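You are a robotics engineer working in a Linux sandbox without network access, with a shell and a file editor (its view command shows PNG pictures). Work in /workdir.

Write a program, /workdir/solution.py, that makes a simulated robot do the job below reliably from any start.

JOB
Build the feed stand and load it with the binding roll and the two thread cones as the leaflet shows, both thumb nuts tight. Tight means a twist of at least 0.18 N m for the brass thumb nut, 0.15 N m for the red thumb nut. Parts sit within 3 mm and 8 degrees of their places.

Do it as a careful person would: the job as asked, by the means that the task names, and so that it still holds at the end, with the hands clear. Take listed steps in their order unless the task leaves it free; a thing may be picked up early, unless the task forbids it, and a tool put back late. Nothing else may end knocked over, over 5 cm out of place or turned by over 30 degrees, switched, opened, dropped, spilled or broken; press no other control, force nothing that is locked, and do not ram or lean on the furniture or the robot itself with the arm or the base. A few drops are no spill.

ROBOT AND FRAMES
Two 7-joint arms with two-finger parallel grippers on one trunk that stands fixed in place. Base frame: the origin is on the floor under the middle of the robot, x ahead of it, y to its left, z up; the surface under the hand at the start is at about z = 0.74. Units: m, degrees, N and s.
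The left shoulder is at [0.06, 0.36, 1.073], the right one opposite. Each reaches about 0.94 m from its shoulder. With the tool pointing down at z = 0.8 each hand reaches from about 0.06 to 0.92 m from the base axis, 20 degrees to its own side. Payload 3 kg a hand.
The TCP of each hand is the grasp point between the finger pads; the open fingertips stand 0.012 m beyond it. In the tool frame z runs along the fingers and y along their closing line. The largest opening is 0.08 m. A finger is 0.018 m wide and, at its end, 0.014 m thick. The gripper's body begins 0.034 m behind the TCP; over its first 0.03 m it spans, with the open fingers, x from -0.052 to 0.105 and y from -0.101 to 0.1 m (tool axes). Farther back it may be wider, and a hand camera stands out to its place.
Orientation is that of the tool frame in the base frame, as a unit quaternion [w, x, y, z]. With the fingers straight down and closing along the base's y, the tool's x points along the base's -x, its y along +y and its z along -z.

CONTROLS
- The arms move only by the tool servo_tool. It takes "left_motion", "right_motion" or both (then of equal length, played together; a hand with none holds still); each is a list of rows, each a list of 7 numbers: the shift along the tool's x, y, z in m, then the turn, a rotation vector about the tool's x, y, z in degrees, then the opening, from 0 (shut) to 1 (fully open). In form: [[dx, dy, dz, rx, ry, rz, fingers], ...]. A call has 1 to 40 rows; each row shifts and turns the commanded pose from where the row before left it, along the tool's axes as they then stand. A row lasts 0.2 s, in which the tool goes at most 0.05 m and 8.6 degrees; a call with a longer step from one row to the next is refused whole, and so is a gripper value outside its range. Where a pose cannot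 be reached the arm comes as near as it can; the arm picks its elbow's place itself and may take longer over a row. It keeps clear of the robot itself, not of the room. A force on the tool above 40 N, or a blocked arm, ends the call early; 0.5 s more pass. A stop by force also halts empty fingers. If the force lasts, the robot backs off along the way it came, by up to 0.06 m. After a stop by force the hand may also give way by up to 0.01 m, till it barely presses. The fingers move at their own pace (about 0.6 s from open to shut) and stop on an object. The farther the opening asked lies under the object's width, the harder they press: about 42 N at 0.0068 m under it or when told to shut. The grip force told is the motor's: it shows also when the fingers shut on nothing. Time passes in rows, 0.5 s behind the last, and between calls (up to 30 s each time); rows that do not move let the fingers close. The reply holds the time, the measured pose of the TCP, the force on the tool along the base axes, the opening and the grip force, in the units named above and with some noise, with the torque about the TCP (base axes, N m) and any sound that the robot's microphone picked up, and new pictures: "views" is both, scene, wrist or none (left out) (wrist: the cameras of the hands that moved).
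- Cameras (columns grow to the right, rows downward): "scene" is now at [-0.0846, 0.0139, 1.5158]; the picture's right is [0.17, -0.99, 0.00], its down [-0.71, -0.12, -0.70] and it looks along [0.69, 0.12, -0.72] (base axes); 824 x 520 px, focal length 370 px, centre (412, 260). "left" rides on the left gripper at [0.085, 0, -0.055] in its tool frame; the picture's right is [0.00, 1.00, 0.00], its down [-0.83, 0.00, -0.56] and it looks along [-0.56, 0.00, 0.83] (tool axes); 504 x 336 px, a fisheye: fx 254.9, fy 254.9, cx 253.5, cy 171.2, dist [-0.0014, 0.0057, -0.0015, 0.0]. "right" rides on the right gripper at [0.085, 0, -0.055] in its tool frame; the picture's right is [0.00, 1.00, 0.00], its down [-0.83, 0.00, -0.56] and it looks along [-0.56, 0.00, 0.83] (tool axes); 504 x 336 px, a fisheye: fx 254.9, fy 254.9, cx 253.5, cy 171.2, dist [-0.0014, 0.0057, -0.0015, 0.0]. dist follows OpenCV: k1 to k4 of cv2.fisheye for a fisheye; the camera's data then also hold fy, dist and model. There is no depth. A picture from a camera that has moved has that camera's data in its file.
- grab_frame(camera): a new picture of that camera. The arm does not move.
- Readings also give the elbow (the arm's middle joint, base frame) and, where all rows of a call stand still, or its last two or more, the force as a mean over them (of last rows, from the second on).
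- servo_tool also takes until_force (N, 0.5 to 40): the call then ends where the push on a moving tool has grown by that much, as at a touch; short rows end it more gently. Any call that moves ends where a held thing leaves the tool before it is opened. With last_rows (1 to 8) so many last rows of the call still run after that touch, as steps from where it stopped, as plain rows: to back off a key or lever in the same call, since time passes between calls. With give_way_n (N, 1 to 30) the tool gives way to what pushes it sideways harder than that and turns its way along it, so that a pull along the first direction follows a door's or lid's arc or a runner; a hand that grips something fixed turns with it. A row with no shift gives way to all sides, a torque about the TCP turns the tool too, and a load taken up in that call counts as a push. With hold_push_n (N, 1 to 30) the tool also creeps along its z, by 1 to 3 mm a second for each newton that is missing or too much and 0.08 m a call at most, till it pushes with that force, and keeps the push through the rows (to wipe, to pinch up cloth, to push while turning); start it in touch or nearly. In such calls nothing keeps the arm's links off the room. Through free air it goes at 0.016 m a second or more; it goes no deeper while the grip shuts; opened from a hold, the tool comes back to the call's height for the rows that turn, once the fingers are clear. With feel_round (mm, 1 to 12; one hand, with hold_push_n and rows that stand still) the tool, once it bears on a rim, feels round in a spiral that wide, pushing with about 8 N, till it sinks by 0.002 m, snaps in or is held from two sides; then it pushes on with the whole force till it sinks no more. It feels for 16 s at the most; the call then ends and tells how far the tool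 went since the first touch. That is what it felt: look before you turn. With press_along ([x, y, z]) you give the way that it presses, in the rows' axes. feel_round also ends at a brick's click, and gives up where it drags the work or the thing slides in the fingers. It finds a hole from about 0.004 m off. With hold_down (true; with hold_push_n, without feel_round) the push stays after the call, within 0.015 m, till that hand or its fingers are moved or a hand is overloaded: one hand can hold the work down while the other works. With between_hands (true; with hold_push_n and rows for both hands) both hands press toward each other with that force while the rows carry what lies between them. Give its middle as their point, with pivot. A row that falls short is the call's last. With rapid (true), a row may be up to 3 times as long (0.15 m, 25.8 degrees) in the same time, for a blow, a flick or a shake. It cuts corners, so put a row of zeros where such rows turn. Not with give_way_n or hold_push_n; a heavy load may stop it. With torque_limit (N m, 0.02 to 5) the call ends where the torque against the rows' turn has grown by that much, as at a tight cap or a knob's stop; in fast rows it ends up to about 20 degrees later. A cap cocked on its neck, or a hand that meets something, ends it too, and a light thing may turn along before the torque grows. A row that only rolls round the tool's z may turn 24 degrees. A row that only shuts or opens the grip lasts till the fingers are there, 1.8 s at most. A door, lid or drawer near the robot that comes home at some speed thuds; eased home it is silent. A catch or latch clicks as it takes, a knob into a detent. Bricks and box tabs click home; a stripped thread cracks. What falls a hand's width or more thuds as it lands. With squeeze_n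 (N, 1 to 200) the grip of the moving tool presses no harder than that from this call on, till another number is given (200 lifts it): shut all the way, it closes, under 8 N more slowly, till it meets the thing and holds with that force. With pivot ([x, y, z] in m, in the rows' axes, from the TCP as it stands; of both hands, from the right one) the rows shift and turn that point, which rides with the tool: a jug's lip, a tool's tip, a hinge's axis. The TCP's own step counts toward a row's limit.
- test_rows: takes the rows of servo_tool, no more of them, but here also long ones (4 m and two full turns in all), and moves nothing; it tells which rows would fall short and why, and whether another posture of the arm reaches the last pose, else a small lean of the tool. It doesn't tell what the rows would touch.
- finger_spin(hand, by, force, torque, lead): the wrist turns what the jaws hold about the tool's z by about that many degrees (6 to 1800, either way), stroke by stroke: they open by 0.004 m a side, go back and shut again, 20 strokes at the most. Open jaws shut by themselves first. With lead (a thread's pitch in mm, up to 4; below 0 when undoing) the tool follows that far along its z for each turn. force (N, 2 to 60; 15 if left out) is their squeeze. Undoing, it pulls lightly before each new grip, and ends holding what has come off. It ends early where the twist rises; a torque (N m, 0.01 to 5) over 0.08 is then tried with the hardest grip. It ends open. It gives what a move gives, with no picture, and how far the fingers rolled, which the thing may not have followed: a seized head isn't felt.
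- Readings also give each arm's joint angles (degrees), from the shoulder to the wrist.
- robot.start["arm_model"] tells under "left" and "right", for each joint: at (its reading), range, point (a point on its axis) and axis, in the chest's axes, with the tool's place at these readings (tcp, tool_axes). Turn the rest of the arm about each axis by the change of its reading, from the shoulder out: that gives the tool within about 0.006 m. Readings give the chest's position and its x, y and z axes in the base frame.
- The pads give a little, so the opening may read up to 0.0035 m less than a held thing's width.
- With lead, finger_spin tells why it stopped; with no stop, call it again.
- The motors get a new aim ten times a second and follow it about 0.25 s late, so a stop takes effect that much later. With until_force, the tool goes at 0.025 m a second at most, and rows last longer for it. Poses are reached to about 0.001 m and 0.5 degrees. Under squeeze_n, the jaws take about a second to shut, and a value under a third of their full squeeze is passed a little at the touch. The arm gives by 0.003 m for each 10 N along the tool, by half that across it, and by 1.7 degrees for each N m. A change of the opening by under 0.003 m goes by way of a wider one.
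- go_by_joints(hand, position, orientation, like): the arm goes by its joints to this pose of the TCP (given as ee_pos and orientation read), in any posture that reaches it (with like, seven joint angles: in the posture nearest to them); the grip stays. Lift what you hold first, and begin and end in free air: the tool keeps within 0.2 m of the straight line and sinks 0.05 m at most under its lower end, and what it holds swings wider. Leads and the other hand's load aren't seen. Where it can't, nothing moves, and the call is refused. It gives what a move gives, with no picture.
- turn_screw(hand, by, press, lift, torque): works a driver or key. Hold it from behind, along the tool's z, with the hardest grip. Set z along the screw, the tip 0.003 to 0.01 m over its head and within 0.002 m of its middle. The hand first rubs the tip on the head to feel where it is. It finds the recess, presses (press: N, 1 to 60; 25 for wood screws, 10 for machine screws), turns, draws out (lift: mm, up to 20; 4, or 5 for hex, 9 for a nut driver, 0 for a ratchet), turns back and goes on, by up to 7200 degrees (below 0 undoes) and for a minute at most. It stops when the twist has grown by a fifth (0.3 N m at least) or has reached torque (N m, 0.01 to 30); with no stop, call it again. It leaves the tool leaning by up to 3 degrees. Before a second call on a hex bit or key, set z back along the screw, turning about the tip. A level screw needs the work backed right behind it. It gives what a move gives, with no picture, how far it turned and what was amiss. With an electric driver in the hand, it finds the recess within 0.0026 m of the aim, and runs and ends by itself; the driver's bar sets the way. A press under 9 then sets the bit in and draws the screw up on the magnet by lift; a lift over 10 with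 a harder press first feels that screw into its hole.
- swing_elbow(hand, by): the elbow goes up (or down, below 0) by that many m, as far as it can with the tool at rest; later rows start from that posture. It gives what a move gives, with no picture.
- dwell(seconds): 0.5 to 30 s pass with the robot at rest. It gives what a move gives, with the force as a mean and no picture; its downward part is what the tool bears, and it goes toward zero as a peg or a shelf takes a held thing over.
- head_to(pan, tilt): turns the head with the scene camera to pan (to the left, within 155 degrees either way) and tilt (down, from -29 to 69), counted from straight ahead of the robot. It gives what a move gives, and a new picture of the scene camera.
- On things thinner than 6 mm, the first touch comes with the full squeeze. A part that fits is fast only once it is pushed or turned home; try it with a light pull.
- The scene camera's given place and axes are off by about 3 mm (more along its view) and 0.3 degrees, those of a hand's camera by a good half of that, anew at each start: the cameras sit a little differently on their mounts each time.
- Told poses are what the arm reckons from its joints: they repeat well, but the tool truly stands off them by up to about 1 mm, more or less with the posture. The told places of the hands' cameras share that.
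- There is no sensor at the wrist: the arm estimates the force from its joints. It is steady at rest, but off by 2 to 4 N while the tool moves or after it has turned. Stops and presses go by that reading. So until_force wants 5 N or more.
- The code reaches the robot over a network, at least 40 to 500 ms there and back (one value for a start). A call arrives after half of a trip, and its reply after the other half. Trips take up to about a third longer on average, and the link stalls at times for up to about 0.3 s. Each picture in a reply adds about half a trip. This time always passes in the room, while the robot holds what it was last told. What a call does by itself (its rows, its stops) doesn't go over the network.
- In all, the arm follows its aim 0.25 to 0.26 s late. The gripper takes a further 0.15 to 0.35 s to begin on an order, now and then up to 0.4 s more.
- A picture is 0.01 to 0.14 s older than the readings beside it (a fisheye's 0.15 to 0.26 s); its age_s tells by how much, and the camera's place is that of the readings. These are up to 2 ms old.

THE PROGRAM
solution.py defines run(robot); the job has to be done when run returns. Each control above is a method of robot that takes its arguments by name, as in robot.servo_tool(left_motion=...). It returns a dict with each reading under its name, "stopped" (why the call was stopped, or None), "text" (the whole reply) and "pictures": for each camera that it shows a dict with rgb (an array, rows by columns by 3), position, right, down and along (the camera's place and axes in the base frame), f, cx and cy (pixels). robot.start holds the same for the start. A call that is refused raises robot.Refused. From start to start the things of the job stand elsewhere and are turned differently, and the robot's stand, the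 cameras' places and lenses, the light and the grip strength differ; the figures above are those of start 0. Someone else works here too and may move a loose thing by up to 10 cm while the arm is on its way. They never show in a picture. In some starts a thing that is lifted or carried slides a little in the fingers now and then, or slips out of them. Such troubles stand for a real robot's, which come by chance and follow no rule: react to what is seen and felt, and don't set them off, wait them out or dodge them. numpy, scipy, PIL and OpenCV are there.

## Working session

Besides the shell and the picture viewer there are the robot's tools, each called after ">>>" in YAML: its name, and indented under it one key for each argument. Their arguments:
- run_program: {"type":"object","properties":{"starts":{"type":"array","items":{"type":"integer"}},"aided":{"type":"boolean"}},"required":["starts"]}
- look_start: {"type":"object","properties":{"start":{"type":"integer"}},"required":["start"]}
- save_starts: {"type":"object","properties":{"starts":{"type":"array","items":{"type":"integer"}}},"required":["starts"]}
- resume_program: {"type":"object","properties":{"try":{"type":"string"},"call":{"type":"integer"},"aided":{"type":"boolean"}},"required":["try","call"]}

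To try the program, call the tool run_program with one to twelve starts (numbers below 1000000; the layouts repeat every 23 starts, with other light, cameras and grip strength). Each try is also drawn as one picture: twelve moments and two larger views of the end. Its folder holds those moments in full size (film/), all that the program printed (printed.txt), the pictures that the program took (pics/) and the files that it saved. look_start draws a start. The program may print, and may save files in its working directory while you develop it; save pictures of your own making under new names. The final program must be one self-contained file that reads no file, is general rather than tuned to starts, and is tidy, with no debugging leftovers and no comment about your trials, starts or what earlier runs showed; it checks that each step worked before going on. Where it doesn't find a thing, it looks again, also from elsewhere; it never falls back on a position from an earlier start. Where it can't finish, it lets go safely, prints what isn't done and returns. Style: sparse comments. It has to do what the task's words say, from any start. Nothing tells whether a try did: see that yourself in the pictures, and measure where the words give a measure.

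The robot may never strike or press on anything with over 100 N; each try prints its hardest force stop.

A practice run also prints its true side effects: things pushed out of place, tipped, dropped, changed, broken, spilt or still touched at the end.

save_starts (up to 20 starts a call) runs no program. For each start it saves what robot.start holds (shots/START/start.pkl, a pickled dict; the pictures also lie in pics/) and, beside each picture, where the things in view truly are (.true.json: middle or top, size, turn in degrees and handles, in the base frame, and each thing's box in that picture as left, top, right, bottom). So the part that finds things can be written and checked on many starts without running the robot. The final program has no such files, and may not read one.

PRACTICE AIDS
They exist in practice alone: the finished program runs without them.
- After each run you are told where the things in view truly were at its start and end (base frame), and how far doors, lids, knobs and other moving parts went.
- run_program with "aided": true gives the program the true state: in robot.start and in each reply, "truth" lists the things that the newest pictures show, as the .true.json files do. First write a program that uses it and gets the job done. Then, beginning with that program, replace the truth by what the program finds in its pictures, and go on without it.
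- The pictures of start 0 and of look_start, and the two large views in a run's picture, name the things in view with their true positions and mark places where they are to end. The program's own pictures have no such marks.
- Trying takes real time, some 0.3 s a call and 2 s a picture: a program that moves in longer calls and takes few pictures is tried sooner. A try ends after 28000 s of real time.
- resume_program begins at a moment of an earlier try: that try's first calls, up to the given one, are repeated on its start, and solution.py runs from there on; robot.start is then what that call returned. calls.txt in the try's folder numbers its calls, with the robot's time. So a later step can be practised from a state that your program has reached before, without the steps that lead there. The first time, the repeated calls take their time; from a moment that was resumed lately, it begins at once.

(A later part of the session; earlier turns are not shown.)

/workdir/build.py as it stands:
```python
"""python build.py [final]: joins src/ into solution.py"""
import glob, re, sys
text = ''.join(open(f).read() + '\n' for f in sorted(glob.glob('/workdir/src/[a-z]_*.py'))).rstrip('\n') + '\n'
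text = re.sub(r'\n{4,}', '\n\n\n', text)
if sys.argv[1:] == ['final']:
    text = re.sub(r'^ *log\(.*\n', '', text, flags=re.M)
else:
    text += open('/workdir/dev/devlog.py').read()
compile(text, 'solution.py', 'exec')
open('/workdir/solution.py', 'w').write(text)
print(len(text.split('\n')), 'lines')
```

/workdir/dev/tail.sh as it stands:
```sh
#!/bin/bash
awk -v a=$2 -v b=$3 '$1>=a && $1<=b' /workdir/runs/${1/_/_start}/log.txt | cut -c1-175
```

```bash
cd /workdir/dev; time (OMP_NUM_THREADS=1 python t19.py $(seq 0 11) >/tmp/a.txt 2>&1 & OMP_NUM_THREADS=1 python t19.py $(seq 12 22) > /tmp/b.txt 2>&1; wait); cat /tmp/a.txt /tmp/b.txt | cut -c1-420
```

```text
0 14s brass nut:l>mat[816, 370] c4.9 p17 h0 | holder:r c6.1 p45 h0 | mast:r>mat[576, 60] c0.9 p0 h0
1 7s 
2 9s brass nut:r c3.5 p0 h0 | red nut:r>mat[676, -220] c6.4 p25 h0
3 9s brass nut:l>mat[596, 420] c6.9 p52 h0 | holder:r c3.8 p32 h0 | red nut:r>mat[676, -120] c3.8 p0 h0
4 7s holder:r c7.1 p39 h0
5 7s 
6 9s red nut:r>mat[676, -290] c7.2 p45 h0
7 8s brass nut:l>mat[746, 360] c4.9 p17 h0 | black cone:r>mat[666, -180] c2.3 p25 h0 | holder:r c3.8 p32 h0
8 8s white flange:l c4.1 p25 h14 | brass nut:l>mat[816, 370] c5.0 p17 h0 | holder:r c2.8 p17 h0
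9 8s red nut:r>mat[676, -170] c6.8 p32 h0
10 6s red cone:r c4.4 p32 h0
11 7s brass nut:l>mat[816, 370] c4.0 p9 h0
12 10s mast:r>mat[576, 60] c0.9 p0 h0 | holder:r c3.5 p32 h0
13 8s holder:r c6.7 p61 h0 | red nut:r>mat[676, -170] c6.9 p25 h0
14 9s brass nut:l>mat[816, 370] c4.1 p9 h0
15 16s mast:r>mat[576, 60] c0.9 p0 h0 | holder:r>mat[635, -328] c17.8 p77 h0 | holder:r c9.3 p52 h0
16 10s black cone:r c3.1 p32 h0 | red nut:r>mat[676, -120] c3.8 p0 h0
17 7s brass nut:l>mat[806, 370] c4.4 p17 h0 | black cone:r c5.3 p25 h0
18 14s mast:r>mat[576, 60] c0.9 p0 h0 | holder:r>mat[666, -251] c17.7 p117 h0 | holder:r c5.2 p52 h0
19 10s brass nut:l>mat[676, 440] c6.2 p45 h0 | red nut:r>mat[676, -120] c5.6 p17 h0
20 8s mast:r>mat[576, 10] c0.9 p0 h0 | holder:r c4.0 p32 h0
21 7s mast:r>mat[576, 60] c0.8 p0 h0 | holder:r c3.0 p25 h0
22 8s white flange:l c2.5 p9 h17 | mast:r>mat[576, 60] c0.9 p0 h0 | holder:r c3.7 p32 h0
real	1m53.216s
user	3m36.171s
sys	0m0.881s
```

```bash
cd /workdir
python build.py
```

```text
1738 lines
```

>>> run_program:
  starts: [0,1,2,3,5,6,12,16]
  aided: true

```text
start 0: the program ran to its end; ended at 818 s after 358 calls; force stops 0; side effects: none; picture: runs/023_start0/film.png
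truly, at the start (base frame, m): red felt washer middle [0.72, 0.292, 0.763], turned -90.0 degrees; white reel flange middle [0.78, 0.45, 0.759], turned 119.0 degrees; small binding roll middle [0.82, 0.298, 0.764], turned -90.0 degrees; yellow reel flange middle [0.615, 0.489, 0.76], turned 170.0 degrees; brake spring middle [0.653, 0.322, 0.769], turned -90.0 degrees; green guide roller middle [0.593, 0.295, 0.776], turned -90.0 degrees; spool pin middle [0.593, -0.155, 0.794], turned -90.0 degrees; spool plate middle [0.835, -0.168, 0.765], turned -90.0 degrees; orange foam pad middle [0.747, -0.168, 0.765], turned -90.0 degrees; cone holder middle [0.838, -0.41, 0.755], turned -167.0 degrees; small black thread cone middle [0.921, -0.357, 0.785], turned -27.0 degrees; spool pin middle [0.593, -0.207, 0.794], turned -90.0 degrees; spool plate middle [0.835, -0.256, 0.765], turned -90.0 degrees; orange foam pad middle [0.747, -0.256, 0.765], turned -90.0 degrees; cone holder middle [0.819, -0.099, 0.772], turned 46.0 degrees; small red thread cone middle [0.665, -0.316, 0.797], turned 133.0 degrees
truly, at the end (base frame, m): white reel flange middle [0.694, 0.16, 0.775], turned -11.0 degrees; small binding roll middle [0.694, 0.16, 0.783], turned 131.0 degrees; yellow reel flange middle [0.694, 0.161, 0.804], turned -49.0 degrees; brake spring middle [0.694, 0.162, 0.821], turned 170.0 degrees; green guide roller middle [0.638, 0.091, 0.779], turned 169.0 degrees; spool pin middle [0.677, 0.039, 0.806], turned -88.0 degrees; spool plate middle [0.677, -0.059, 0.786], turned -50.0 degrees; orange foam pad middle [0.676, 0.039, 0.789], turned 0.0 degrees; cone holder middle [0.838, -0.41, 0.755], turned -167.0 degrees; small black thread cone middle [0.921, -0.357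, 0.785], turned -27.0 degrees; spool pin middle [0.677, -0.059, 0.806], turned -90.0 degrees; spool plate middle [0.676, 0.039, 0.786], turned -171.0 degrees; orange foam pad middle [0.677, -0.059, 0.789], turned 0.0 degrees; cone holder middle [0.677, 0.04, 0.813], turned 86.0 degrees; small red thread cone middle [0.665, -0.316, 0.797], turned 133.0 degrees; square mast middle [0.845, -0.338, 0.842], turned -90.0 degrees
Stopped: the holder could not be fitted. Not fitted: holder, black cone, red cone, mast, guide, red nut.

start 1: the program ran to its end; ended at 1806 s after 830 calls; force stops 0; side effects: none; picture: runs/023_start1/film.png
truly, at the start (base frame, m): red felt washer middle [0.72, 0.292, 0.763], turned -90.0 degrees; white reel flange middle [0.79, 0.485, 0.759], turned 2.0 degrees; small binding roll middle [0.82, 0.298, 0.764], turned -90.0 degrees; yellow reel flange middle [0.638, 0.502, 0.76], turned -101.0 degrees; brake spring middle [0.653, 0.322, 0.769], turned -90.0 degrees; green guide roller middle [0.593, 0.295, 0.776], turned -90.0 degrees; spool pin middle [0.593, -0.155, 0.794], turned -90.0 degrees; spool plate middle [0.835, -0.168, 0.765], turned -90.0 degrees; orange foam pad middle [0.747, -0.168, 0.765], turned -90.0 degrees; cone holder middle [0.555, 0.027, 0.772], turned 144.0 degrees; small black thread cone middle [0.777, -0.366, 0.797], turned 75.0 degrees; spool pin middle [0.593, -0.207, 0.794], turned -90.0 degrees; spool plate middle [0.835, -0.256, 0.765], turned -90.0 degrees; orange foam pad middle [0.747, -0.256, 0.765], turned -90.0 degrees; cone holder middle [0.648, -0.335, 0.772], turned 135.0 degrees; small red thread cone middle [0.655, -0.42, 0.785], turned 126.0 degrees
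truly, at the end (base frame, m): white reel flange middle [0.696, 0.16, 0.775], turned -84.0 degrees; small binding roll middle [0.696, 0.159, 0.783], turned -125.0 degrees; yellow reel flange middle [0.697, 0.16, 0.804], turned -36.0 degrees; brake spring middle [0.696, 0.16, 0.821], turned -147.0 degrees; green guide roller middle [0.645, 0.086, 0.779], turned 171.0 degrees; spool plate middle [0.692, -0.06, 0.786], turned -6.0 degrees; orange foam pad middle [0.686, 0.037, 0.789], turned 4.0 degrees; small black thread cone middle [0.686, 0.036, 0.838], turned 79.0 degrees; spool pin middle [0.692, -0.061, 0.806], turned -87.0 degrees; spool plate middle [0.686, 0.037, 0.786], turned -56.0 degrees; orange foam pad middle [0.692, -0.06, 0.789], turned -66.0 degrees; cone holder middle [0.692, -0.06, 0.813], turned 139.0 degrees; small red thread cone middle [0.692, -0.061, 0.838], turned 129.0 degrees; square mast middle [0.753, -0.008, 0.854], turned -86.0 degrees; thread guide arm middle [0.751, 0.022, 0.925], turned -177.0 degrees; brass thumb nut middle [0.696, 0.16, 0.836], turned 26.0 degrees
Trying again: the pad does not sit in its place.
Trying again: the red nut does not go down.
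Trying again: the red nut does not go down.
Trying again: the right arm refused a move: row 1 steps farther than a row can; nothing moved.
Trying again: the right arm refused a move: row 1 steps farther than a row can; nothing moved.
Trying again: the right arm refused a move: row 1 steps farther than a row can; nothing moved.
Stopped: the red nut could not be fitted. Not fitted: red nut.

start 2: the program ran to its end; ended at 1004 s after 438 calls; force stops 1, the hardest at 40 N; side effects: none; picture: runs/023_start2/film.png
truly, at the start (base frame, m): red felt washer middle [0.72, 0.242, 0.763], turned -90.0 degrees; white reel flange middle [0.841, 0.456, 0.758], turned 81.0 degrees; small binding roll middle [0.82, 0.248, 0.764], turned -90.0 degrees; yellow reel flange middle [0.65, 0.388, 0.76], turned 5.0 degrees; brake spring middle [0.653, 0.272, 0.769], turned -90.0 degrees; green guide roller middle [0.593, 0.245, 0.776], turned -90.0 degrees; spool pin middle [0.593, -0.205, 0.794], turned -90.0 degrees; spool plate middle [0.835, -0.218, 0.765], turned -90.0 degrees; orange foam pad middle [0.747, -0.218, 0.765], turned -90.0 degrees; cone holder middle [0.597, -0.384, 0.772], turned 160.0 degrees; small black thread cone middle [0.563, -0.15, 0.797], turned 33.0 degrees; spool pin middle [0.593, -0.257, 0.794], turned -90.0 degrees; spool plate middle [0.835, -0.306, 0.765], turned -90.0 degrees; orange foam pad middle [0.747, -0.306, 0.765], turned -90.0 degrees; cone holder middle [0.597, -0.455, 0.76], turned -24.0 degrees; small red thread cone middle [0.697, -0.471, 0.785], turned -172.0 degrees
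truly, at the end (base frame, m): white reel flange middle [0.694, 0.11, 0.775], turned -94.0 degrees; small binding roll middle [0.694, 0.11, 0.783], turned -91.0 degrees; yellow reel flange middle [0.694, 0.111, 0.804], turned 4.0 degrees; brake spring middle [0.694, 0.111, 0.821], turned -149.0 degrees; green guide roller middle [0.638, 0.04, 0.779], turned -180.0 degrees; spool plate middle [0.677, -0.109, 0.786], turned 10.0 degrees; orange foam pad middle [0.677, -0.011, 0.789], turned 1.0 degrees; small black thread cone middle [0.675, -0.013, 0.838], turned 33.0 degrees; spool plate middle [0.677, -0.012, 0.786], turned -9.0 degrees; orange foam pad middle [0.677, -0.109, 0.789], turned 0.0 degrees; small red thread cone middle [0.676, -0.11, 0.838], turned -171.0 degrees; square mast middle [0.741, -0.06, 0.854], turned -90.0 degrees; thread guide arm middle [0.833, 0.132, 0.773], turned -90.0 degrees; brass thumb nut middle [0.694, 0.111, 0.836], turned -177.0 degrees; red thumb nut middle [0.826, -0.131, 0.759], turned -153.0 degrees; door lever middle [0.389, 0.566, 1.021], turned to -0.0 degrees (shut 0.0, open 40.0)
truly, parts that move: door lever turns from 0 (shut) to 40 (open) degrees: -0 at the start, -0 to -0 on the way, -0 at the end
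Trying again: the white flange slipped out of the fingers.
Trying again: the left arm was stopped: stopped in row 20 (left hand): the force on the tool passed its limit at 40 N (the readings are from after the stop); the commanded pose is now the measured one.
Trying again: the left arm fell short.
Trying again: there is no way to take the guide.
Trying again: there is no way to take the guide.
Trying again: there is no way to take the guide.
Trying again: there is no way to take the guide.
Trying again: there is no way to take the guide.
Stopped: the guide could not be fitted. Not fitted: guide, red nut.

start 3: the program ran to its end; ended at 2283 s after 1059 calls; force stops 0; side effects: none; picture: runs/023_start3/film.png
truly, at the start (base frame, m): red felt washer middle [0.72, 0.342, 0.763], turned -90.0 degrees; white reel flange middle [0.837, 0.508, 0.759], turned 53.0 degrees; small binding roll middle [0.82, 0.348, 0.764], turned -90.0 degrees; yellow reel flange middle [0.657, 0.512, 0.76], turned 2.0 degrees; brake spring middle [0.653, 0.372, 0.769], turned -90.0 degrees; green guide roller middle [0.593, 0.345, 0.776], turned -90.0 degrees; spool pin middle [0.593, -0.105, 0.794], turned -90.0 degrees; spool plate middle [0.835, -0.118, 0.765], turned -90.0 degrees; orange foam pad middle [0.747, -0.118, 0.765], turned -90.0 degrees; cone holder middle [0.908, -0.141, 0.76], turned 142.0 degrees; small black thread cone middle [0.837, -0.357, 0.785], turned -101.0 degrees; spool pin middle [0.593, -0.157, 0.794], turned -90.0 degrees; spool plate middle [0.835, -0.206, 0.765], turned -90.0 degrees; orange foam pad middle [0.747, -0.206, 0.765], turned -90.0 degrees; cone holder middle [0.688, -0.311, 0.772], turned 178.0 degrees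; small red thread cone middle [0.76, -0.288, 0.797], turned -90.0 degrees
truly, at the end (base frame, m): white reel flange middle [0.694, 0.21, 0.775], turned 57.0 degrees; small binding roll middle [0.694, 0.21, 0.783], turned -100.0 degrees; yellow reel flange middle [0.694, 0.211, 0.804], turned 2.0 degrees; brake spring middle [0.695, 0.211, 0.821], turned -90.0 degrees; green guide roller middle [0.638, 0.14, 0.779], turned 88.0 degrees; spool plate middle [0.676, 0.088, 0.786], turned -130.0 degrees; orange foam pad middle [0.676, 0.088, 0.789], turned 1.0 degrees; cone holder middle [0.677, -0.009, 0.813], turned -98.0 degrees; small black thread cone middle [0.677, 0.088, 0.838], turned -30.0 degrees; spool pin middle [0.677, -0.009, 0.806], turned -90.0 degrees; spool plate middle [0.676, -0.009, 0.786], turned -30.0 degrees; orange foam pad middle [0.676, -0.009, 0.789], turned -130.0 degrees; small red thread cone middle [0.677, -0.01, 0.838], turned -91.0 degrees; square mast middle [0.74, 0.04, 0.854], turned -91.0 degrees; thread guide arm middle [0.711, 0.041, 0.925], turned -92.0 degrees; brass thumb nut middle [0.694, 0.211, 0.836], turned -130.0 degrees
Trying again: the white flange slipped out of the fingers.
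Trying again: the white flange slipped out of the fingers.
Trying again: the red nut does not go down.
Trying again: the red nut does not go down.
Trying again: the red nut does not go down.
Trying again: the red nut does not go down.
Stopped: the red nut could not be fitted. Not fitted: red nut.

start 5: the program ran to its end; ended at 2951 s after 1184 calls; force stops 1, the hardest at 40 N; side effects: none; picture: runs/023_start5/film.png
truly, at the start (base frame, m): red felt washer middle [0.72, 0.292, 0.763], turned -90.0 degrees; white reel flange middle [0.804, 0.483, 0.759], turned 92.0 degrees; small binding roll middle [0.875, 0.341, 0.764], turned 8.0 degrees; yellow reel flange middle [0.601, 0.445, 0.76], turned -132.0 degrees; brake spring middle [0.653, 0.322, 0.769], turned -90.0 degrees; green guide roller middle [0.593, 0.295, 0.776], turned -90.0 degrees; spool pin middle [0.593, -0.155, 0.794], turned -90.0 degrees; spool plate middle [0.835, -0.168, 0.765], turned -90.0 degrees; orange foam pad middle [0.747, -0.168, 0.765], turned -90.0 degrees; cone holder middle [0.567, -0.264, 0.772], turned -157.0 degrees; small black thread cone middle [0.698, -0.357, 0.797], turned -143.0 degrees; spool pin middle [0.593, -0.207, 0.794], turned -90.0 degrees; spool plate middle [0.835, -0.256, 0.765], turned -90.0 degrees; orange foam pad middle [0.747, -0.256, 0.765], turned -90.0 degrees; cone holder middle [0.644, -0.158, 0.772], turned 37.0 degrees; small red thread cone middle [0.79, -0.368, 0.797], turned -110.0 degrees
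truly, at the end (base frame, m): white reel flange middle [0.693, 0.162, 0.775], turned -37.0 degrees; small binding roll middle [0.693, 0.162, 0.783], turned -4.0 degrees; yellow reel flange middle [0.693, 0.162, 0.804], turned -133.0 degrees; brake spring middle [0.693, 0.162, 0.821], turned 170.0 degrees; green guide roller middle [0.638, 0.092, 0.779], turned 149.0 degrees; spool plate middle [0.676, -0.058, 0.786], turned -11.0 degrees; orange foam pad middle [0.676, 0.04, 0.789], turned 0.0 degrees; small black thread cone middle [0.675, 0.039, 0.838], turned -143.0 degrees; spool plate middle [0.676, 0.04, 0.786], turned -60.0 degrees; orange foam pad middle [0.676, -0.058, 0.789], turned 131.0 degrees; small red thread cone middle [0.675, -0.059, 0.838], turned -110.0 degrees; square mast middle [0.74, -0.009, 0.854], turned -92.0 degrees; thread guide arm middle [0.741, 0.021, 0.925], turned 178.0 degrees; brass thumb nut middle [0.693, 0.162, 0.836], turned 129.0 degrees; red thumb nut middle [0.74, -0.009, 0.944], turned 177.0 degrees; door lever middle [0.389, 0.616, 1.021], turned to -0.0 degrees (shut 0.0, open 40.0)
truly, parts that move: door lever turns from 0 (shut) to 40 (open) degrees: -0 at the start, -0 to -0 on the way, -0 at the end
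Trying again: the left arm refused a move: row 1 steps farther than a row can; nothing moved.
Trying again: the mast does not sit in its place.
Trying again: the red nut does not go down.
Trying again: the red nut does not go down.
Trying again: the red nut does not go down.
Trying again: the red nut does not go down.
Trying again: the red nut does not go down.
Stopped: the red nut could not be fitted. Not fitted: red nut.

start 6: the program ran to its end; ended at 964 s after 410 calls; force stops 0; side effects: none; picture: runs/023_start6/film.png
truly, at the start (base frame, m): red felt washer middle [0.72, 0.242, 0.763], turned -90.0 degrees; white reel flange middle [0.753, 0.429, 0.759], turned 36.0 degrees; small binding roll middle [0.82, 0.248, 0.764], turned -90.0 degrees; yellow reel flange middle [0.59, 0.363, 0.76], turned 87.0 degrees; brake spring middle [0.653, 0.272, 0.769], turned -90.0 degrees; green guide roller middle [0.593, 0.245, 0.776], turned -90.0 degrees; spool pin middle [0.593, -0.205, 0.794], turned -90.0 degrees; spool plate middle [0.835, -0.218, 0.765], turned -90.0 degrees; orange foam pad middle [0.747, -0.218, 0.765], turned -90.0 degrees; cone holder middle [0.829, -0.005, 0.772], turned 48.0 degrees; small black thread cone middle [0.63, -0.427, 0.797], turned -50.0 degrees; spool pin middle [0.593, -0.257, 0.794], turned -90.0 degrees; spool plate middle [0.835, -0.306, 0.765], turned -90.0 degrees; orange foam pad middle [0.747, -0.306, 0.765], turned -90.0 degrees; cone holder middle [0.861, -0.466, 0.76], turned -137.0 degrees; small red thread cone middle [0.675, -0.239, 0.797], turned -82.0 degrees
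truly, at the end (base frame, m): white reel flange middle [0.694, 0.11, 0.775], turned -44.0 degrees; small binding roll middle [0.694, 0.109, 0.783], turned -111.0 degrees; yellow reel flange middle [0.694, 0.11, 0.804], turned 87.0 degrees; brake spring middle [0.693, 0.11, 0.821], turned -81.0 degrees; green guide roller middle [0.638, 0.04, 0.779], turned -179.0 degrees; spool plate middle [0.677, -0.11, 0.786], turned 0.0 degrees; orange foam pad middle [0.677, -0.11, 0.789], turned -60.0 degrees; small black thread cone middle [0.677, -0.013, 0.838], turned -49.0 degrees; spool plate middle [0.677, -0.011, 0.786], turned -20.0 degrees; orange foam pad middle [0.677, -0.011, 0.789], turned 0.0 degrees; small red thread cone middle [0.677, -0.11, 0.838], turned -82.0 degrees; square mast middle [0.741, -0.061, 0.854], turned -90.0 degrees; thread guide arm middle [0.833, 0.132, 0.773], turned -90.0 degrees; brass thumb nut middle [0.694, 0.11, 0.836], turned 141.0 degrees; red thumb nut middle [0.533, -0.269, 0.752], turned -138.0 degrees; door lever middle [0.389, 0.566, 1.021], turned to -0.0 degrees (shut 0.0, open 40.0)
truly, parts that move: door lever turns from 0 (shut) to 40 (open) degrees: -0 at the start, -0 to -0 on the way, -0 at the end
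Trying again: there is no way to take the guide.
Trying again: there is no way to take the guide.
Trying again: there is no way to take the guide.
Trying again: there is no way to take the guide.
Trying again: there is no way to take the guide.
Stopped: the guide could not be fitted. Not fitted: guide, red nut.

start 12: the program ran to its end; ended at 251 s after 87 calls; force stops 0; side effects: door leaf is still touched; feed roller is still touched; picture: runs/023_start12/film.png
truly, at the start (base frame, m): red felt washer middle [0.72, 0.292, 0.763], turned -90.0 degrees; white reel flange middle [0.876, 0.431, 0.759], turned -178.0 degrees; small binding roll middle [0.82, 0.298, 0.764], turned -90.0 degrees; yellow reel flange middle [0.605, 0.484, 0.76], turned -35.0 degrees; brake spring middle [0.653, 0.322, 0.769], turned -90.0 degrees; green guide roller middle [0.593, 0.295, 0.776], turned -90.0 degrees; spool pin middle [0.593, -0.155, 0.794], turned -90.0 degrees; spool plate middle [0.835, -0.168, 0.765], turned -90.0 degrees; orange foam pad middle [0.747, -0.168, 0.765], turned -90.0 degrees; cone holder middle [0.555, -0.049, 0.772], turned 39.0 degrees; small black thread cone middle [0.606, -0.351, 0.797], turned -65.0 degrees; spool pin middle [0.593, -0.207, 0.794], turned -90.0 degrees; spool plate middle [0.835, -0.256, 0.765], turned -90.0 degrees; orange foam pad middle [0.747, -0.256, 0.765], turned -90.0 degrees; cone holder middle [0.938, -0.362, 0.76], turned -137.0 degrees; small red thread cone middle [0.751, -0.411, 0.785], turned 125.0 degrees
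truly, at the end (base frame, m): red felt washer middle [0.72, 0.292, 0.763], turned -90.0 degrees; white reel flange middle [0.876, 0.431, 0.759], turned -178.0 degrees; small binding roll middle [0.82, 0.298, 0.764], turned -90.0 degrees; yellow reel flange middle [0.605, 0.484, 0.76], turned -35.0 degrees; brake spring middle [0.653, 0.322, 0.769], turned -90.0 degrees; green guide roller middle [0.608, 0.203, 1.051], turned 145.0 degrees; spool pin middle [0.593, -0.155, 0.794], turned -90.0 degrees; spool plate middle [0.835, -0.168, 0.765], turned -90.0 degrees; orange foam pad middle [0.747, -0.168, 0.765], turned -90.0 degrees; cone holder middle [0.555, -0.049, 0.772], turned 39.0 degrees; small black thread cone middle [0.606, -0.351, 0.797], turned -65.0 degrees; spool pin middle [0.593, -0.207, 0.794], turned -90.0 degrees; spool plate middle [0.835, -0.256, 0.765], turned -90.0 degrees; orange foam pad middle [0.747, -0.256, 0.765], turned -90.0 degrees; cone holder middle [0.938, -0.362, 0.76], turned -137.0 degrees; small red thread cone middle [0.751, -0.411, 0.785], turned 125.0 degrees
Trying again: the fingers missed the roller.
Trying again: the fingers missed the roller.
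Trying again: the fingers missed the roller.
Trying again: the fingers missed the roller.
Trying again: the roller does not sit in its place.
Stopped: the roller could not be fitted. Not fitted: roller, washer, white flange, roll, yellow flange, spring, brass nut, pin, pin, plate, plate, pad, pad, holder, holder, black cone, red cone, mast, guide, red nut.

start 16: the program ran to its end; ended at 1094 s after 480 calls; force stops 4, the hardest at 80 N; side effects: feed arm is still touched; feed mast nut is still touched; picture: runs/023_start16/film.png
truly, at the start (base frame, m): red felt washer middle [0.72, 0.342, 0.763], turned -90.0 degrees; white reel flange middle [0.812, 0.536, 0.759], turned -79.0 degrees; small binding roll middle [0.82, 0.348, 0.764], turned -90.0 degrees; yellow reel flange middle [0.623, 0.497, 0.76], turned -41.0 degrees; brake spring middle [0.653, 0.372, 0.769], turned -90.0 degrees; green guide roller middle [0.593, 0.345, 0.776], turned -90.0 degrees; spool pin middle [0.593, -0.105, 0.794], turned -90.0 degrees; spool plate middle [0.835, -0.118, 0.765], turned -90.0 degrees; orange foam pad middle [0.747, -0.118, 0.765], turned -90.0 degrees; cone holder middle [0.629, -0.326, 0.772], turned -153.0 degrees; small black thread cone middle [0.925, -0.188, 0.785], turned 60.0 degrees; spool pin middle [0.593, -0.157, 0.794], turned -90.0 degrees; spool plate middle [0.835, -0.206, 0.765], turned -90.0 degrees; orange foam pad middle [0.747, -0.206, 0.765], turned -90.0 degrees; cone holder middle [0.661, -0.257, 0.772], turned -155.0 degrees; small red thread cone middle [0.557, -0.229, 0.797], turned -155.0 degrees
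truly, at the end (base frame, m): white reel flange middle [0.694, 0.21, 0.775], turned 166.0 degrees; small binding roll middle [0.694, 0.21, 0.783], turned 179.0 degrees; yellow reel flange middle [0.693, 0.21, 0.804], turned -47.0 degrees; brake spring middle [0.693, 0.21, 0.821], turned -166.0 degrees; green guide roller middle [0.638, 0.14, 0.779], turned 110.0 degrees; spool plate middle [0.677, -0.009, 0.786], turned 60.0 degrees; orange foam pad middle [0.676, 0.088, 0.789], turned 1.0 degrees; small black thread cone middle [0.676, 0.088, 0.838], turned 151.0 degrees; spool plate middle [0.676, 0.088, 0.786], turned -89.0 degrees; orange foam pad middle [0.677, -0.009, 0.789], turned 41.0 degrees; small red thread cone middle [0.677, -0.009, 0.838], turned -156.0 degrees; square mast middle [0.576, 0.397, 1.02], turned 91.0 degrees; thread guide arm middle [0.59, 0.408, 1.097], turned -177.0 degrees; brass thumb nut middle [0.694, 0.211, 0.836], turned 122.0 degrees; red thumb nut middle [0.595, 0.374, 1.11], turned 102.0 degrees; door lever middle [0.389, 0.666, 1.021], turned to -0.0 degrees (shut 0.0, open 40.0)
truly, parts that move: door lever turns from 0 (shut) to 40 (open) degrees: -0 at the start, -0 to -0 on the way, -0 at the end
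Trying again: the white flange slipped out of the fingers.
Trying again: the left arm refused a move: row 1 steps farther than a row can; nothing moved.
Trying again: the left arm fell short.
Stopped: the red nut could not be fitted. Not fitted: red nut.
```

```bash
cd /workdir/dev; ./tail.sh 023_12 0 90 | grep -v found | head -60; echo; for s in 1 3 5 16; do echo == $s; grep -A28 -m1 "PLAN guide" ../runs/023_start$s/log.txt | grep -v stroke | cut -c1-170; done
```

```text
   5     9 base [693.8, 61.2, 753.5] [-0.1, -0.0, 0.0] 0.77
  16    46 calibrated left [694.9, 60.1, 753.6] [0.06, 0.01, 0.05] mount [-1.5, 1.1, 1.5] [0.07, 0.04, 0.1] 0.8
  27    84 calibrated right [695.1, 60.4, 753.0] [-0.01, 0.05, 0.03] mount [0.7, 2.2, -0.5] [-0.18, -0.17, -0.11] 0.79
  27    84 PLAN roller roller left cost 0.9 pitch 0 from [593.0, 295.0, 763.0] 
  28   103   inspect roller [0.1, -0.3, 0.5] [0.0, -0.1, -0.0] score 0.78 share 0.18 TRUE-est [0.2, 0.3, -2.1] tilt 0
  29   106   inspect roller [-0.1, 0.2, 0.2] [-0.0, -0.1, -0.0] score 0.81 share 0.18 TRUE-est [0.3, 0.1, -2.3] tilt 0
  32   111   grip w 21.6 (16.0) F [-0.3, 0.8, -1.7] 16.7
  32   111 TROUBLE the fingers missed the roller
  37   126   onpost roller [0.0, 0.0, 38.3] t0.1 score 0.10 share 0.09 TRUE-est [-45.9, 203.7, -42.4] tilt 0
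  37   126 PLAN roller roller left cost 0.9 pitch 0 from [593.0, 294.0, 762.0] 
  38   130   inspect roller [-0.1, -0.1, 0.1] [-0.0, -0.0, -0.0] score 0.77 share 0.19 TRUE-est [0.3, -0.2, -1.6] tilt 0
  39   133   inspect roller [-0.1, 0.4, 0.6] [-0.1, -0.0, -0.0] score 0.79 share 0.18 TRUE-est [0.3, -0.6, -2.2] tilt 0
  42   138   grip w 21.6 (16.0) F [0.2, -0.3, 2.0] 20.8
  42   138 TROUBLE the fingers missed the roller
  47   153   onpost roller [0.1, 0.0, 38.3] t0.1 score 0.11 share 0.08 TRUE-est [-46.0, 204.7, -42.4] tilt 0
  47   153 PLAN roller roller left cost 0.9 pitch 0 from [593.0, 295.0, 762.0] 
  48   157   inspect roller [0.0, -0.1, 0.5] [-0.0, -0.1, -0.0] score 0.81 share 0.18 TRUE-est [0.2, 0.3, -2.0] tilt 0
  49   161   inspect roller [-0.1, 0.4, 0.4] [0.1, -0.1, 0.0] score 0.81 share 0.18 TRUE-est [0.3, -0.1, -2.4] tilt 0
  52   166   grip w 21.6 (16.0) F [-2.1, 0.0, 0.3] 16.6
  52   166 TROUBLE the fingers missed the roller
  57   181   onpost roller [0.1, 0.0, 38.3] t0.1 score 0.10 share 0.06 TRUE-est [-46.0, 204.7, -42.4] tilt 0
  57   181 PLAN roller roller left cost 0.9 pitch 0 from [593.0, 295.0, 762.0] 
  58   185   inspect roller [-0.2, -0.4, 0.3] [-0.1, -0.0, -0.0] score 0.79 share 0.18 TRUE-est [0.3, 0.6, -1.8] tilt 0
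  59   188   inspect roller [0.0, 0.2, 0.5] [-0.1, -0.1, 0.0] score 0.80 share 0.17 TRUE-est [0.3, 0.4, -2.2] tilt 0
  62   193   grip w 21.6 (16.0) F [0.0, 1.2, -1.5] 20.7
  62   193 TROUBLE the fingers missed the roller
  64   196 STOPPED stopped in row 2 (left hand): the arm was blocked; the commanded pose is now the measured one [592.2, 293.3, 786.6]
  67   207   onpost roller [0.1, 0.0, 38.4] t0.1 score 0.10 share 0.07 TRUE-est [-45.0, 203.7, -42.5] tilt 0
  67   207 PLAN roller roller left cost 0.9 pitch 0 from [593.0, 294.0, 762.0] 
  68   211   inspect roller [0.3, -0.0, 0.3] [0.0, -0.1, -0.0] score 0.76 share 0.17 TRUE-est [0.3, -0.2, -1.8] tilt 0
  69   215   inspect roller [-0.0, 0.1, 0.1] [0.0, -0.1, 0.0] score 0.80 share 0.18 TRUE-est [0.4, -0.2, -1.9] tilt 0
  73   221 STOPPED stopped in row 1 (left hand): the arm was blocked (forearm on something outside); the commanded pose is now the measured one [594.2, 293.9, 784.2]
  73   221   grip w 14.6 (16.0) F [0.9, -1.2, 0.0] 19.9
  75   230   hold firm [-0.8, 0.1, -0.8] [-0.0, -0.2, 0.0] slid [-6.0, 0.1, 5.3] [-0.1, 3.3, -0.0] [0.03, 0.05]  TRUE-est [0.4, 0.4, -1.6] tilt 2
  75   230   host base [-0.2, -0.4, 1.0] [-0.1, -0.0, 0.0] share 0.81 at [695.0, 59.9, 753.9] t0.1
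  77   232   AIM roller true miss [0.2, 0.1] tool [0.21, -0.06] believed [-0.23, 0.69] tilt 2
  78   235   entry left 0.5 F [-1.7, 3.5, 3.3] z 815.4 
  80   238   down left 1.2 F [-3.0, 2.9, 4.3] z 786.7 
  83   243   onpost roller [-0.0, 0.0, 1.5] t0.1 score 0.01 share 0.00 TRUE-est [-0.8, 5.1, 94.5] tilt 2
  83   243 TROUBLE the roller does not sit in its place
  86   250 STOPPED stopped in row 15 (left hand): the arm was blocked (hand on something outside); the commanded pose is now the measured one [619.8, 200.7, 1058.8]

== 1
 387   841 PLAN guide guide left cost 1.9 pitch 9 from [863.0, 182.0, 764.0] 
 390   848   inspect guide [-0.4, 0.7, 1.2] [-0.3, -0.8, 0.1] score 0.84 share 0.19 
 391   852   inspect guide [0.0, -0.4, -0.4] [0.2, 0.2, -0.1] score 0.90 share 0.16 
 394   856   grip w 19.6 (20.0) F [0.7, 0.7, 0.2] 21.4
 396   862   hold firm [-0.4, -0.1, -0.4] [0.0, -0.1, -0.0] slid [-0.7, -0.1, -0.2] [0.1, -0.1, -0.1] [0.09, 0.11]  
 396   862   host base [-0.4, -0.0, -0.0] [-0.0, 0.0, 0.1] share 0.73 at [693.6, 60.5, 752.1] t0.0
 396   862   host mast [-0.6, -0.8, 0.0] [0.3, -0.2, 0.1] share 0.53 at [739.9, -10.9, 765.6] t0.2
 398   866   entry left 0.6 F [0.9, 0.6, 1.4] z 949.3 
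 400   868   down left 2.8 F [0.8, 1.4, 2.8] z 937.5 
 403   873   onpost guide [0.5, 1.6, 0.3] t0.2 score 0.92 share 0.51 
 403   873 PLAN red nut red nut left cost 0.9 pitch 0 from [573.0, -65.0, 755.0] 
 404   877   inspect red nut [-0.1, 0.1, 1.0] [0.0, 0.0, 0.0] score 0.97 share 0.14 
 405   879   inspect red nut [-0.4, 0.1, 0.9] [0.0, 0.1, 0.0] score 0.99 share 0.13 
 408   884   grip w 25.2 (25.0) F [0.7, 2.0, 0.7] 18.7
 410   889   hold firm [0.2, 0.0, 0.3] [0.0, 0.4, -0.0] slid [0.4, 0.0, 0.3] [0.0, 1.4, -0.0] [0.1, 0.1]  
 410   889   host base [0.2, 0.6, 0.3] [0.0, -0.0, -0.2] share 0.72 at [693.8, 61.1, 752.4] t0.0
 410   889   host mast [0.2, -0.3, -0.0] [0.1, 0.1, -0.1] share 0.60 at [740.0, -10.4, 765.9] t0.0
 412   892   touch left 3.6 F [0.6, -0.4, 2.8] z 961.9 stop
 428   925   host base [0.1, -0.2, 0.2] [-0.0, -0.0, -0.1] share 0.71 at [693.8, 60.9, 752.6] t0.0
 428   925   host mast [0.5, -0.1, -0.0] [0.0, 0.2, -0.1] share 0.57 at [739.9, -10.7, 766.1] t0.1
 428   925   onpost red nut [-0.4, 0.1, 8.6] t0.4 score 0.85 share 0.52 
 444   962   host base [-0.3, -0.2, 0.1] [-0.0, -0.0, 0.0] share 0.67 at [693.6, 60.6, 752.7] t0.0
 444   962   host mast [0.5, 0.7, -0.0] [-0.2, 0.2, -0.1] share 0.69 at [739.6, -10.9, 766.2] t0.3
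== 3
 422   898 PLAN guide guide left cost 1.7 pitch 17 from [863.0, 232.0, 764.0] 
 425   907   inspect guide [-0.4, 0.7, -0.2] [1.9, -1.1, -0.3] score 0.63 share 0.10 
 426   910   inspect guide [-0.1, -0.2, 1.0] [-1.0, -0.4, 0.1] score 0.69 share 0.09 
 429   914   grip w 19.6 (20.0) F [0.7, -1.0, 1.0] 23.0
 431   919   hold firm [0.2, 0.0, -0.1] [-0.0, 0.1, 0.0] slid [2.0, 0.1, -1.3] [-0.1, 0.0, 0.0] [0.05, 0.08]  
 431   919   host base [0.5, 0.0, 0.5] [-0.0, 0.0, -0.0] share 0.70 at [695.1, 110.7, 753.5] t0.1
 431   919   host mast [-1.2, -0.1, 0.0] [0.0, -0.4, -0.1] share 0.84 at [741.1, 39.0, 766.4] t0.3
 433   923   entry left 1.0 F [1.0, -0.7, -0.2] z 948.3 
 435   925   down left 2.7 F [-0.8, -0.8, 5.2] z 937.9 
 438   930   onpost guide [-0.0, 0.0, 1.9] t0.5 score 0.61 share 0.67 
 438   930 PLAN red nut red nut right cost 4.2 pitch 0 from [760.0, -389.0, 742.0] to [675.0, -120.0, 753.0]
 440   941   inspect red nut [-2.3, 0.9, 0.9] [-0.0, -0.0, 0.0] score 0.90 share 0.10 
 441   944   inspect red nut [-0.6, 0.9, 2.0] [-0.0, 0.0, 0.0] score 0.91 share 0.12 
 444   949   grip w 24.8 (25.0) F [0.2, -0.5, 0.8] 19.8
 446   954   hold firm [-0.0, 0.3, -0.2] [-0.0, 0.2, 0.0] slid [-0.1, 0.3, -0.1] [-0.0, 0.3, 0.0] [0.13, 0.13]  
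 448   957   touch left 5.5 F [1.1, 0.8, -0.4] z 770.1 stop
 451   961   inspect red nut [1.8, 0.8, 1.5] [0.0, -0.0, 0.0] score 0.94 share 0.10 
 451   961 PLAN red nut red nut left cost 0.9 pitch 0 from [677.0, -119.0, 755.0] 
 453   972   inspect red nut [-0.8, -0.5, 0.8] [-0.0, -0.0, -0.0] score 0.98 share 0.14 
 454   976   inspect red nut [0.4, -0.3, 1.5] [-0.0, -0.0, -0.0] score 0.91 share 0.12 
 457   981   grip w 24.8 (25.0) F [1.7, -0.7, -0.1] 20.5
 459   989   hold firm [-0.3, -0.0, -0.6] [0.0, -0.0, -0.0] slid [1.2, -0.1, -1.6] [0.0, 1.1, -0.0] [0.11, 0.11]  
 459   989   host base [0.0, 0.3, 0.1] [0.0, -0.0, -0.0] share 0.72 at [695.1, 111.0, 753.6] t0.1
 459   989   host mast [0.1, -0.9, -0.0] [0.3, 0.0, 0.2] share 0.66 at [741.1, 39.4, 766.5] t0.3
 461   992   touch left 2.8 F [-0.2, 1.3, 5.2] z 961.2 
 477  1026   host base [0.3, -0.2, -0.3] [-0.0, -0.0, -0.0] share 0.77 at [695.4, 110.7, 753.3] t0.1
== 5
 410  1027 PLAN guide guide left cost 2.0 pitch 9 from [863.0, 182.0, 762.0] 
 412  1038   inspect guide [0.3, 0.8, 0.7] [-0.2, -1.1, 0.3] score 0.85 share 0.21 
 413  1041   inspect guide [-0.1, -0.3, -0.5] [0.3, 0.5, -0.2] score 0.90 share 0.17 
 416  1047   grip w 19.6 (20.0) F [0.2, -0.5, 3.5] 25.8
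 418  1053   hold firm [0.2, 0.1, -0.0] [-0.0, 0.3, -0.0] slid [0.2, 0.1, -0.0] [-0.1, 0.4, -0.1] [0.1, 0.1]  
 418  1053   host base [-0.5, 0.5, -0.2] [0.0, 0.0, 0.0] share 0.77 at [693.4, 62.5, 751.3] t0.1
 418  1053   host mast [0.0, -0.5, -0.0] [0.2, 0.0, 0.3] share 0.65 at [739.5, -8.4, 763.9] t0.3
 420  1058   entry left 0.3 F [-0.4, 1.5, -0.4] z 947.7 
 422  1061   down left 2.7 F [-1.7, -0.3, 3.6] z 936.2 
 425  1066   onpost guide [0.0, 0.3, 0.4] t0.4 score 0.99 share 0.53 
 425  1066 PLAN red nut red nut right cost 1.5 pitch 0 from [600.0, -389.0, 747.0] 
 427  1074   inspect red nut [-0.9, -1.2, 1.7] [1.0, 1.6, 0.7] score 0.92 share 0.14 
 428  1077   inspect red nut [0.8, 1.0, -0.9] [1.3, 0.8, 0.3] score 0.95 share 0.09 
 431  1083   grip w 25.2 (25.0) F [0.3, -0.8, 1.7] 18.4
 433  1090   hold firm [-0.1, 0.0, -0.3] [0.0, 0.0, 0.0] slid [2.8, -0.1, -1.8] [0.0, 2.2, -0.0] [0.04, 0.04]  
 433  1090   host base [-0.6, -1.0, 0.3] [-0.0, 0.0, -0.0] share 0.65 at [692.7, 61.5, 751.6] t0.1
 433  1090   host mast [1.5, 1.1, -0.0] [-0.4, 0.5, -0.1] share 0.59 at [738.8, -9.5, 764.3] t0.7
 435  1094   touch left 3.1 F [0.2, 2.1, 1.2] z 959.1 stop
 451  1131   host base [0.3, -0.0, -0.1] [-0.0, -0.0, -0.1] share 0.66 at [693.1, 61.4, 751.5] t0.2
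 451  1131   host mast [-0.3, -0.0, 0.0] [0.0, -0.1, -0.1] share 0.67 at [739.1, -9.6, 764.3] t0.6
 451  1131   onpost red nut [0.3, 0.2, 9.5] t0.3 score 0.76 share 0.50 
 467  1170   host base [-0.2, -0.1, -0.0] [-0.0, -0.0, 0.0] share 0.65 at [692.9, 61.3, 751.5] t0.2
 467  1170   host mast [0.0, 0.2, -0.0] [-0.1, 0.0, -0.1] share 0.64 at [738.9, -9.7, 764.3] t0.6
== 16
 416   937 PLAN guide guide left cost 2.4 pitch 17 from [862.0, 232.0, 762.0] 
 418   944   inspect guide [0.9, 0.1, 0.4] [2.1, -1.5, -0.1] score 0.68 share 0.14 
 419   948   inspect guide [-0.1, -0.4, 0.6] [-1.2, 0.2, -0.0] score 0.72 share 0.13 
 422   952   grip w 19.6 (20.0) F [0.0, -0.1, 1.2] 23.2
 424   958   hold firm [0.1, 0.1, 0.1] [-0.0, -0.1, 0.0] slid [3.0, 0.1, -1.4] [-0.0, 0.8, 0.0] [0.06, 0.1]  
 424   958   host base [-1.1, -0.1, -0.1] [0.0, 0.0, 0.1] share 0.80 at [693.3, 111.0, 751.1] t0.1
 424   958   host mast [0.3, -0.1, -0.0] [0.0, 0.1, 0.2] share 0.78 at [739.4, 40.2, 764.0] t0.2
 426   962   entry left 1.2 F [-0.1, 0.4, -0.8] z 947.0 
 428   965   down left 3.2 F [-0.7, 0.0, 5.5] z 935.8 
 431   970   onpost guide [0.1, -0.0, 2.1] t0.3 score 0.82 share 0.78 
 431   970 PLAN red nut red nut right cost 3.8 pitch 0 from [785.0, -379.0, 741.0] to [675.0, -120.0, 751.0]
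 433   980   inspect red nut [0.1, 0.9, 1.3] [0.0, 0.0, 0.0] score 0.85 share 0.10 
 434   983   inspect red nut [-0.3, 0.1, -0.3] [0.0, 0.0, 0.0] score 0.87 share 0.11 
 437   988   grip w 25.4 (25.0) F [-1.3, -0.4, -1.1] 18.0
 439   993   hold firm [0.1, 0.1, -0.1] [-0.0, 0.1, 0.0] slid [3.7, 0.1, -2.2] [-0.0, 2.3, 0.0] [0.12, 0.12]  
 441   997   touch left 5.5 F [-0.7, -0.3, 0.0] z 768.0 stop
 444  1002   inspect red nut [1.3, 0.6, 1.3] [0.0, -0.0, -0.0] score 0.94 share 0.08 
 444  1002 PLAN red nut red nut left cost 1.0 pitch 0 from [676.0, -119.0, 752.0] 
 447  1010   inspect red nut [-1.4, -1.7, 0.5] [0.0, -0.0, -0.0] score 0.98 share 0.12 
 448  1015   inspect red nut [-0.4, 0.8, 2.2] [0.1, 0.0, 0.0] score 0.85 share 0.11 
 451  1020   grip w 25.4 (25.0) F [-0.5, 1.6, -2.7] 17.8
 453  1029   hold firm [-0.1, 0.2, -0.4] [0.0, 0.0, 0.0] slid [1.9, 0.1, -1.7] [0.0, 1.1, 0.0] [0.12, 0.12]  
 453  1029   host base [-0.3, -0.5, 0.1] [-0.0, -0.0, 0.4] share 0.81 at [693.0, 110.5, 751.2] t0.1
 453  1029   host mast [-0.4, -0.3, -0.0] [0.1, -0.1, -0.0] share 0.79 at [739.6, 40.0, 764.1] t0.2
 455  1032   touch left 3.3 F [-1.2, 1.4, 2.4] z 959.9 
 459  1039 TROUBLE the left arm refused a move: row 1 steps farther than a row can; nothing moved
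 464  1057   onpost red nut [0.0, -0.0, 10.0] t0.3 score 0.89 share 0.52 
 464  1057 PLAN red nut red nut left cost 0.7 pitch 0 from [740.0, 40.0, 945.0] 
```

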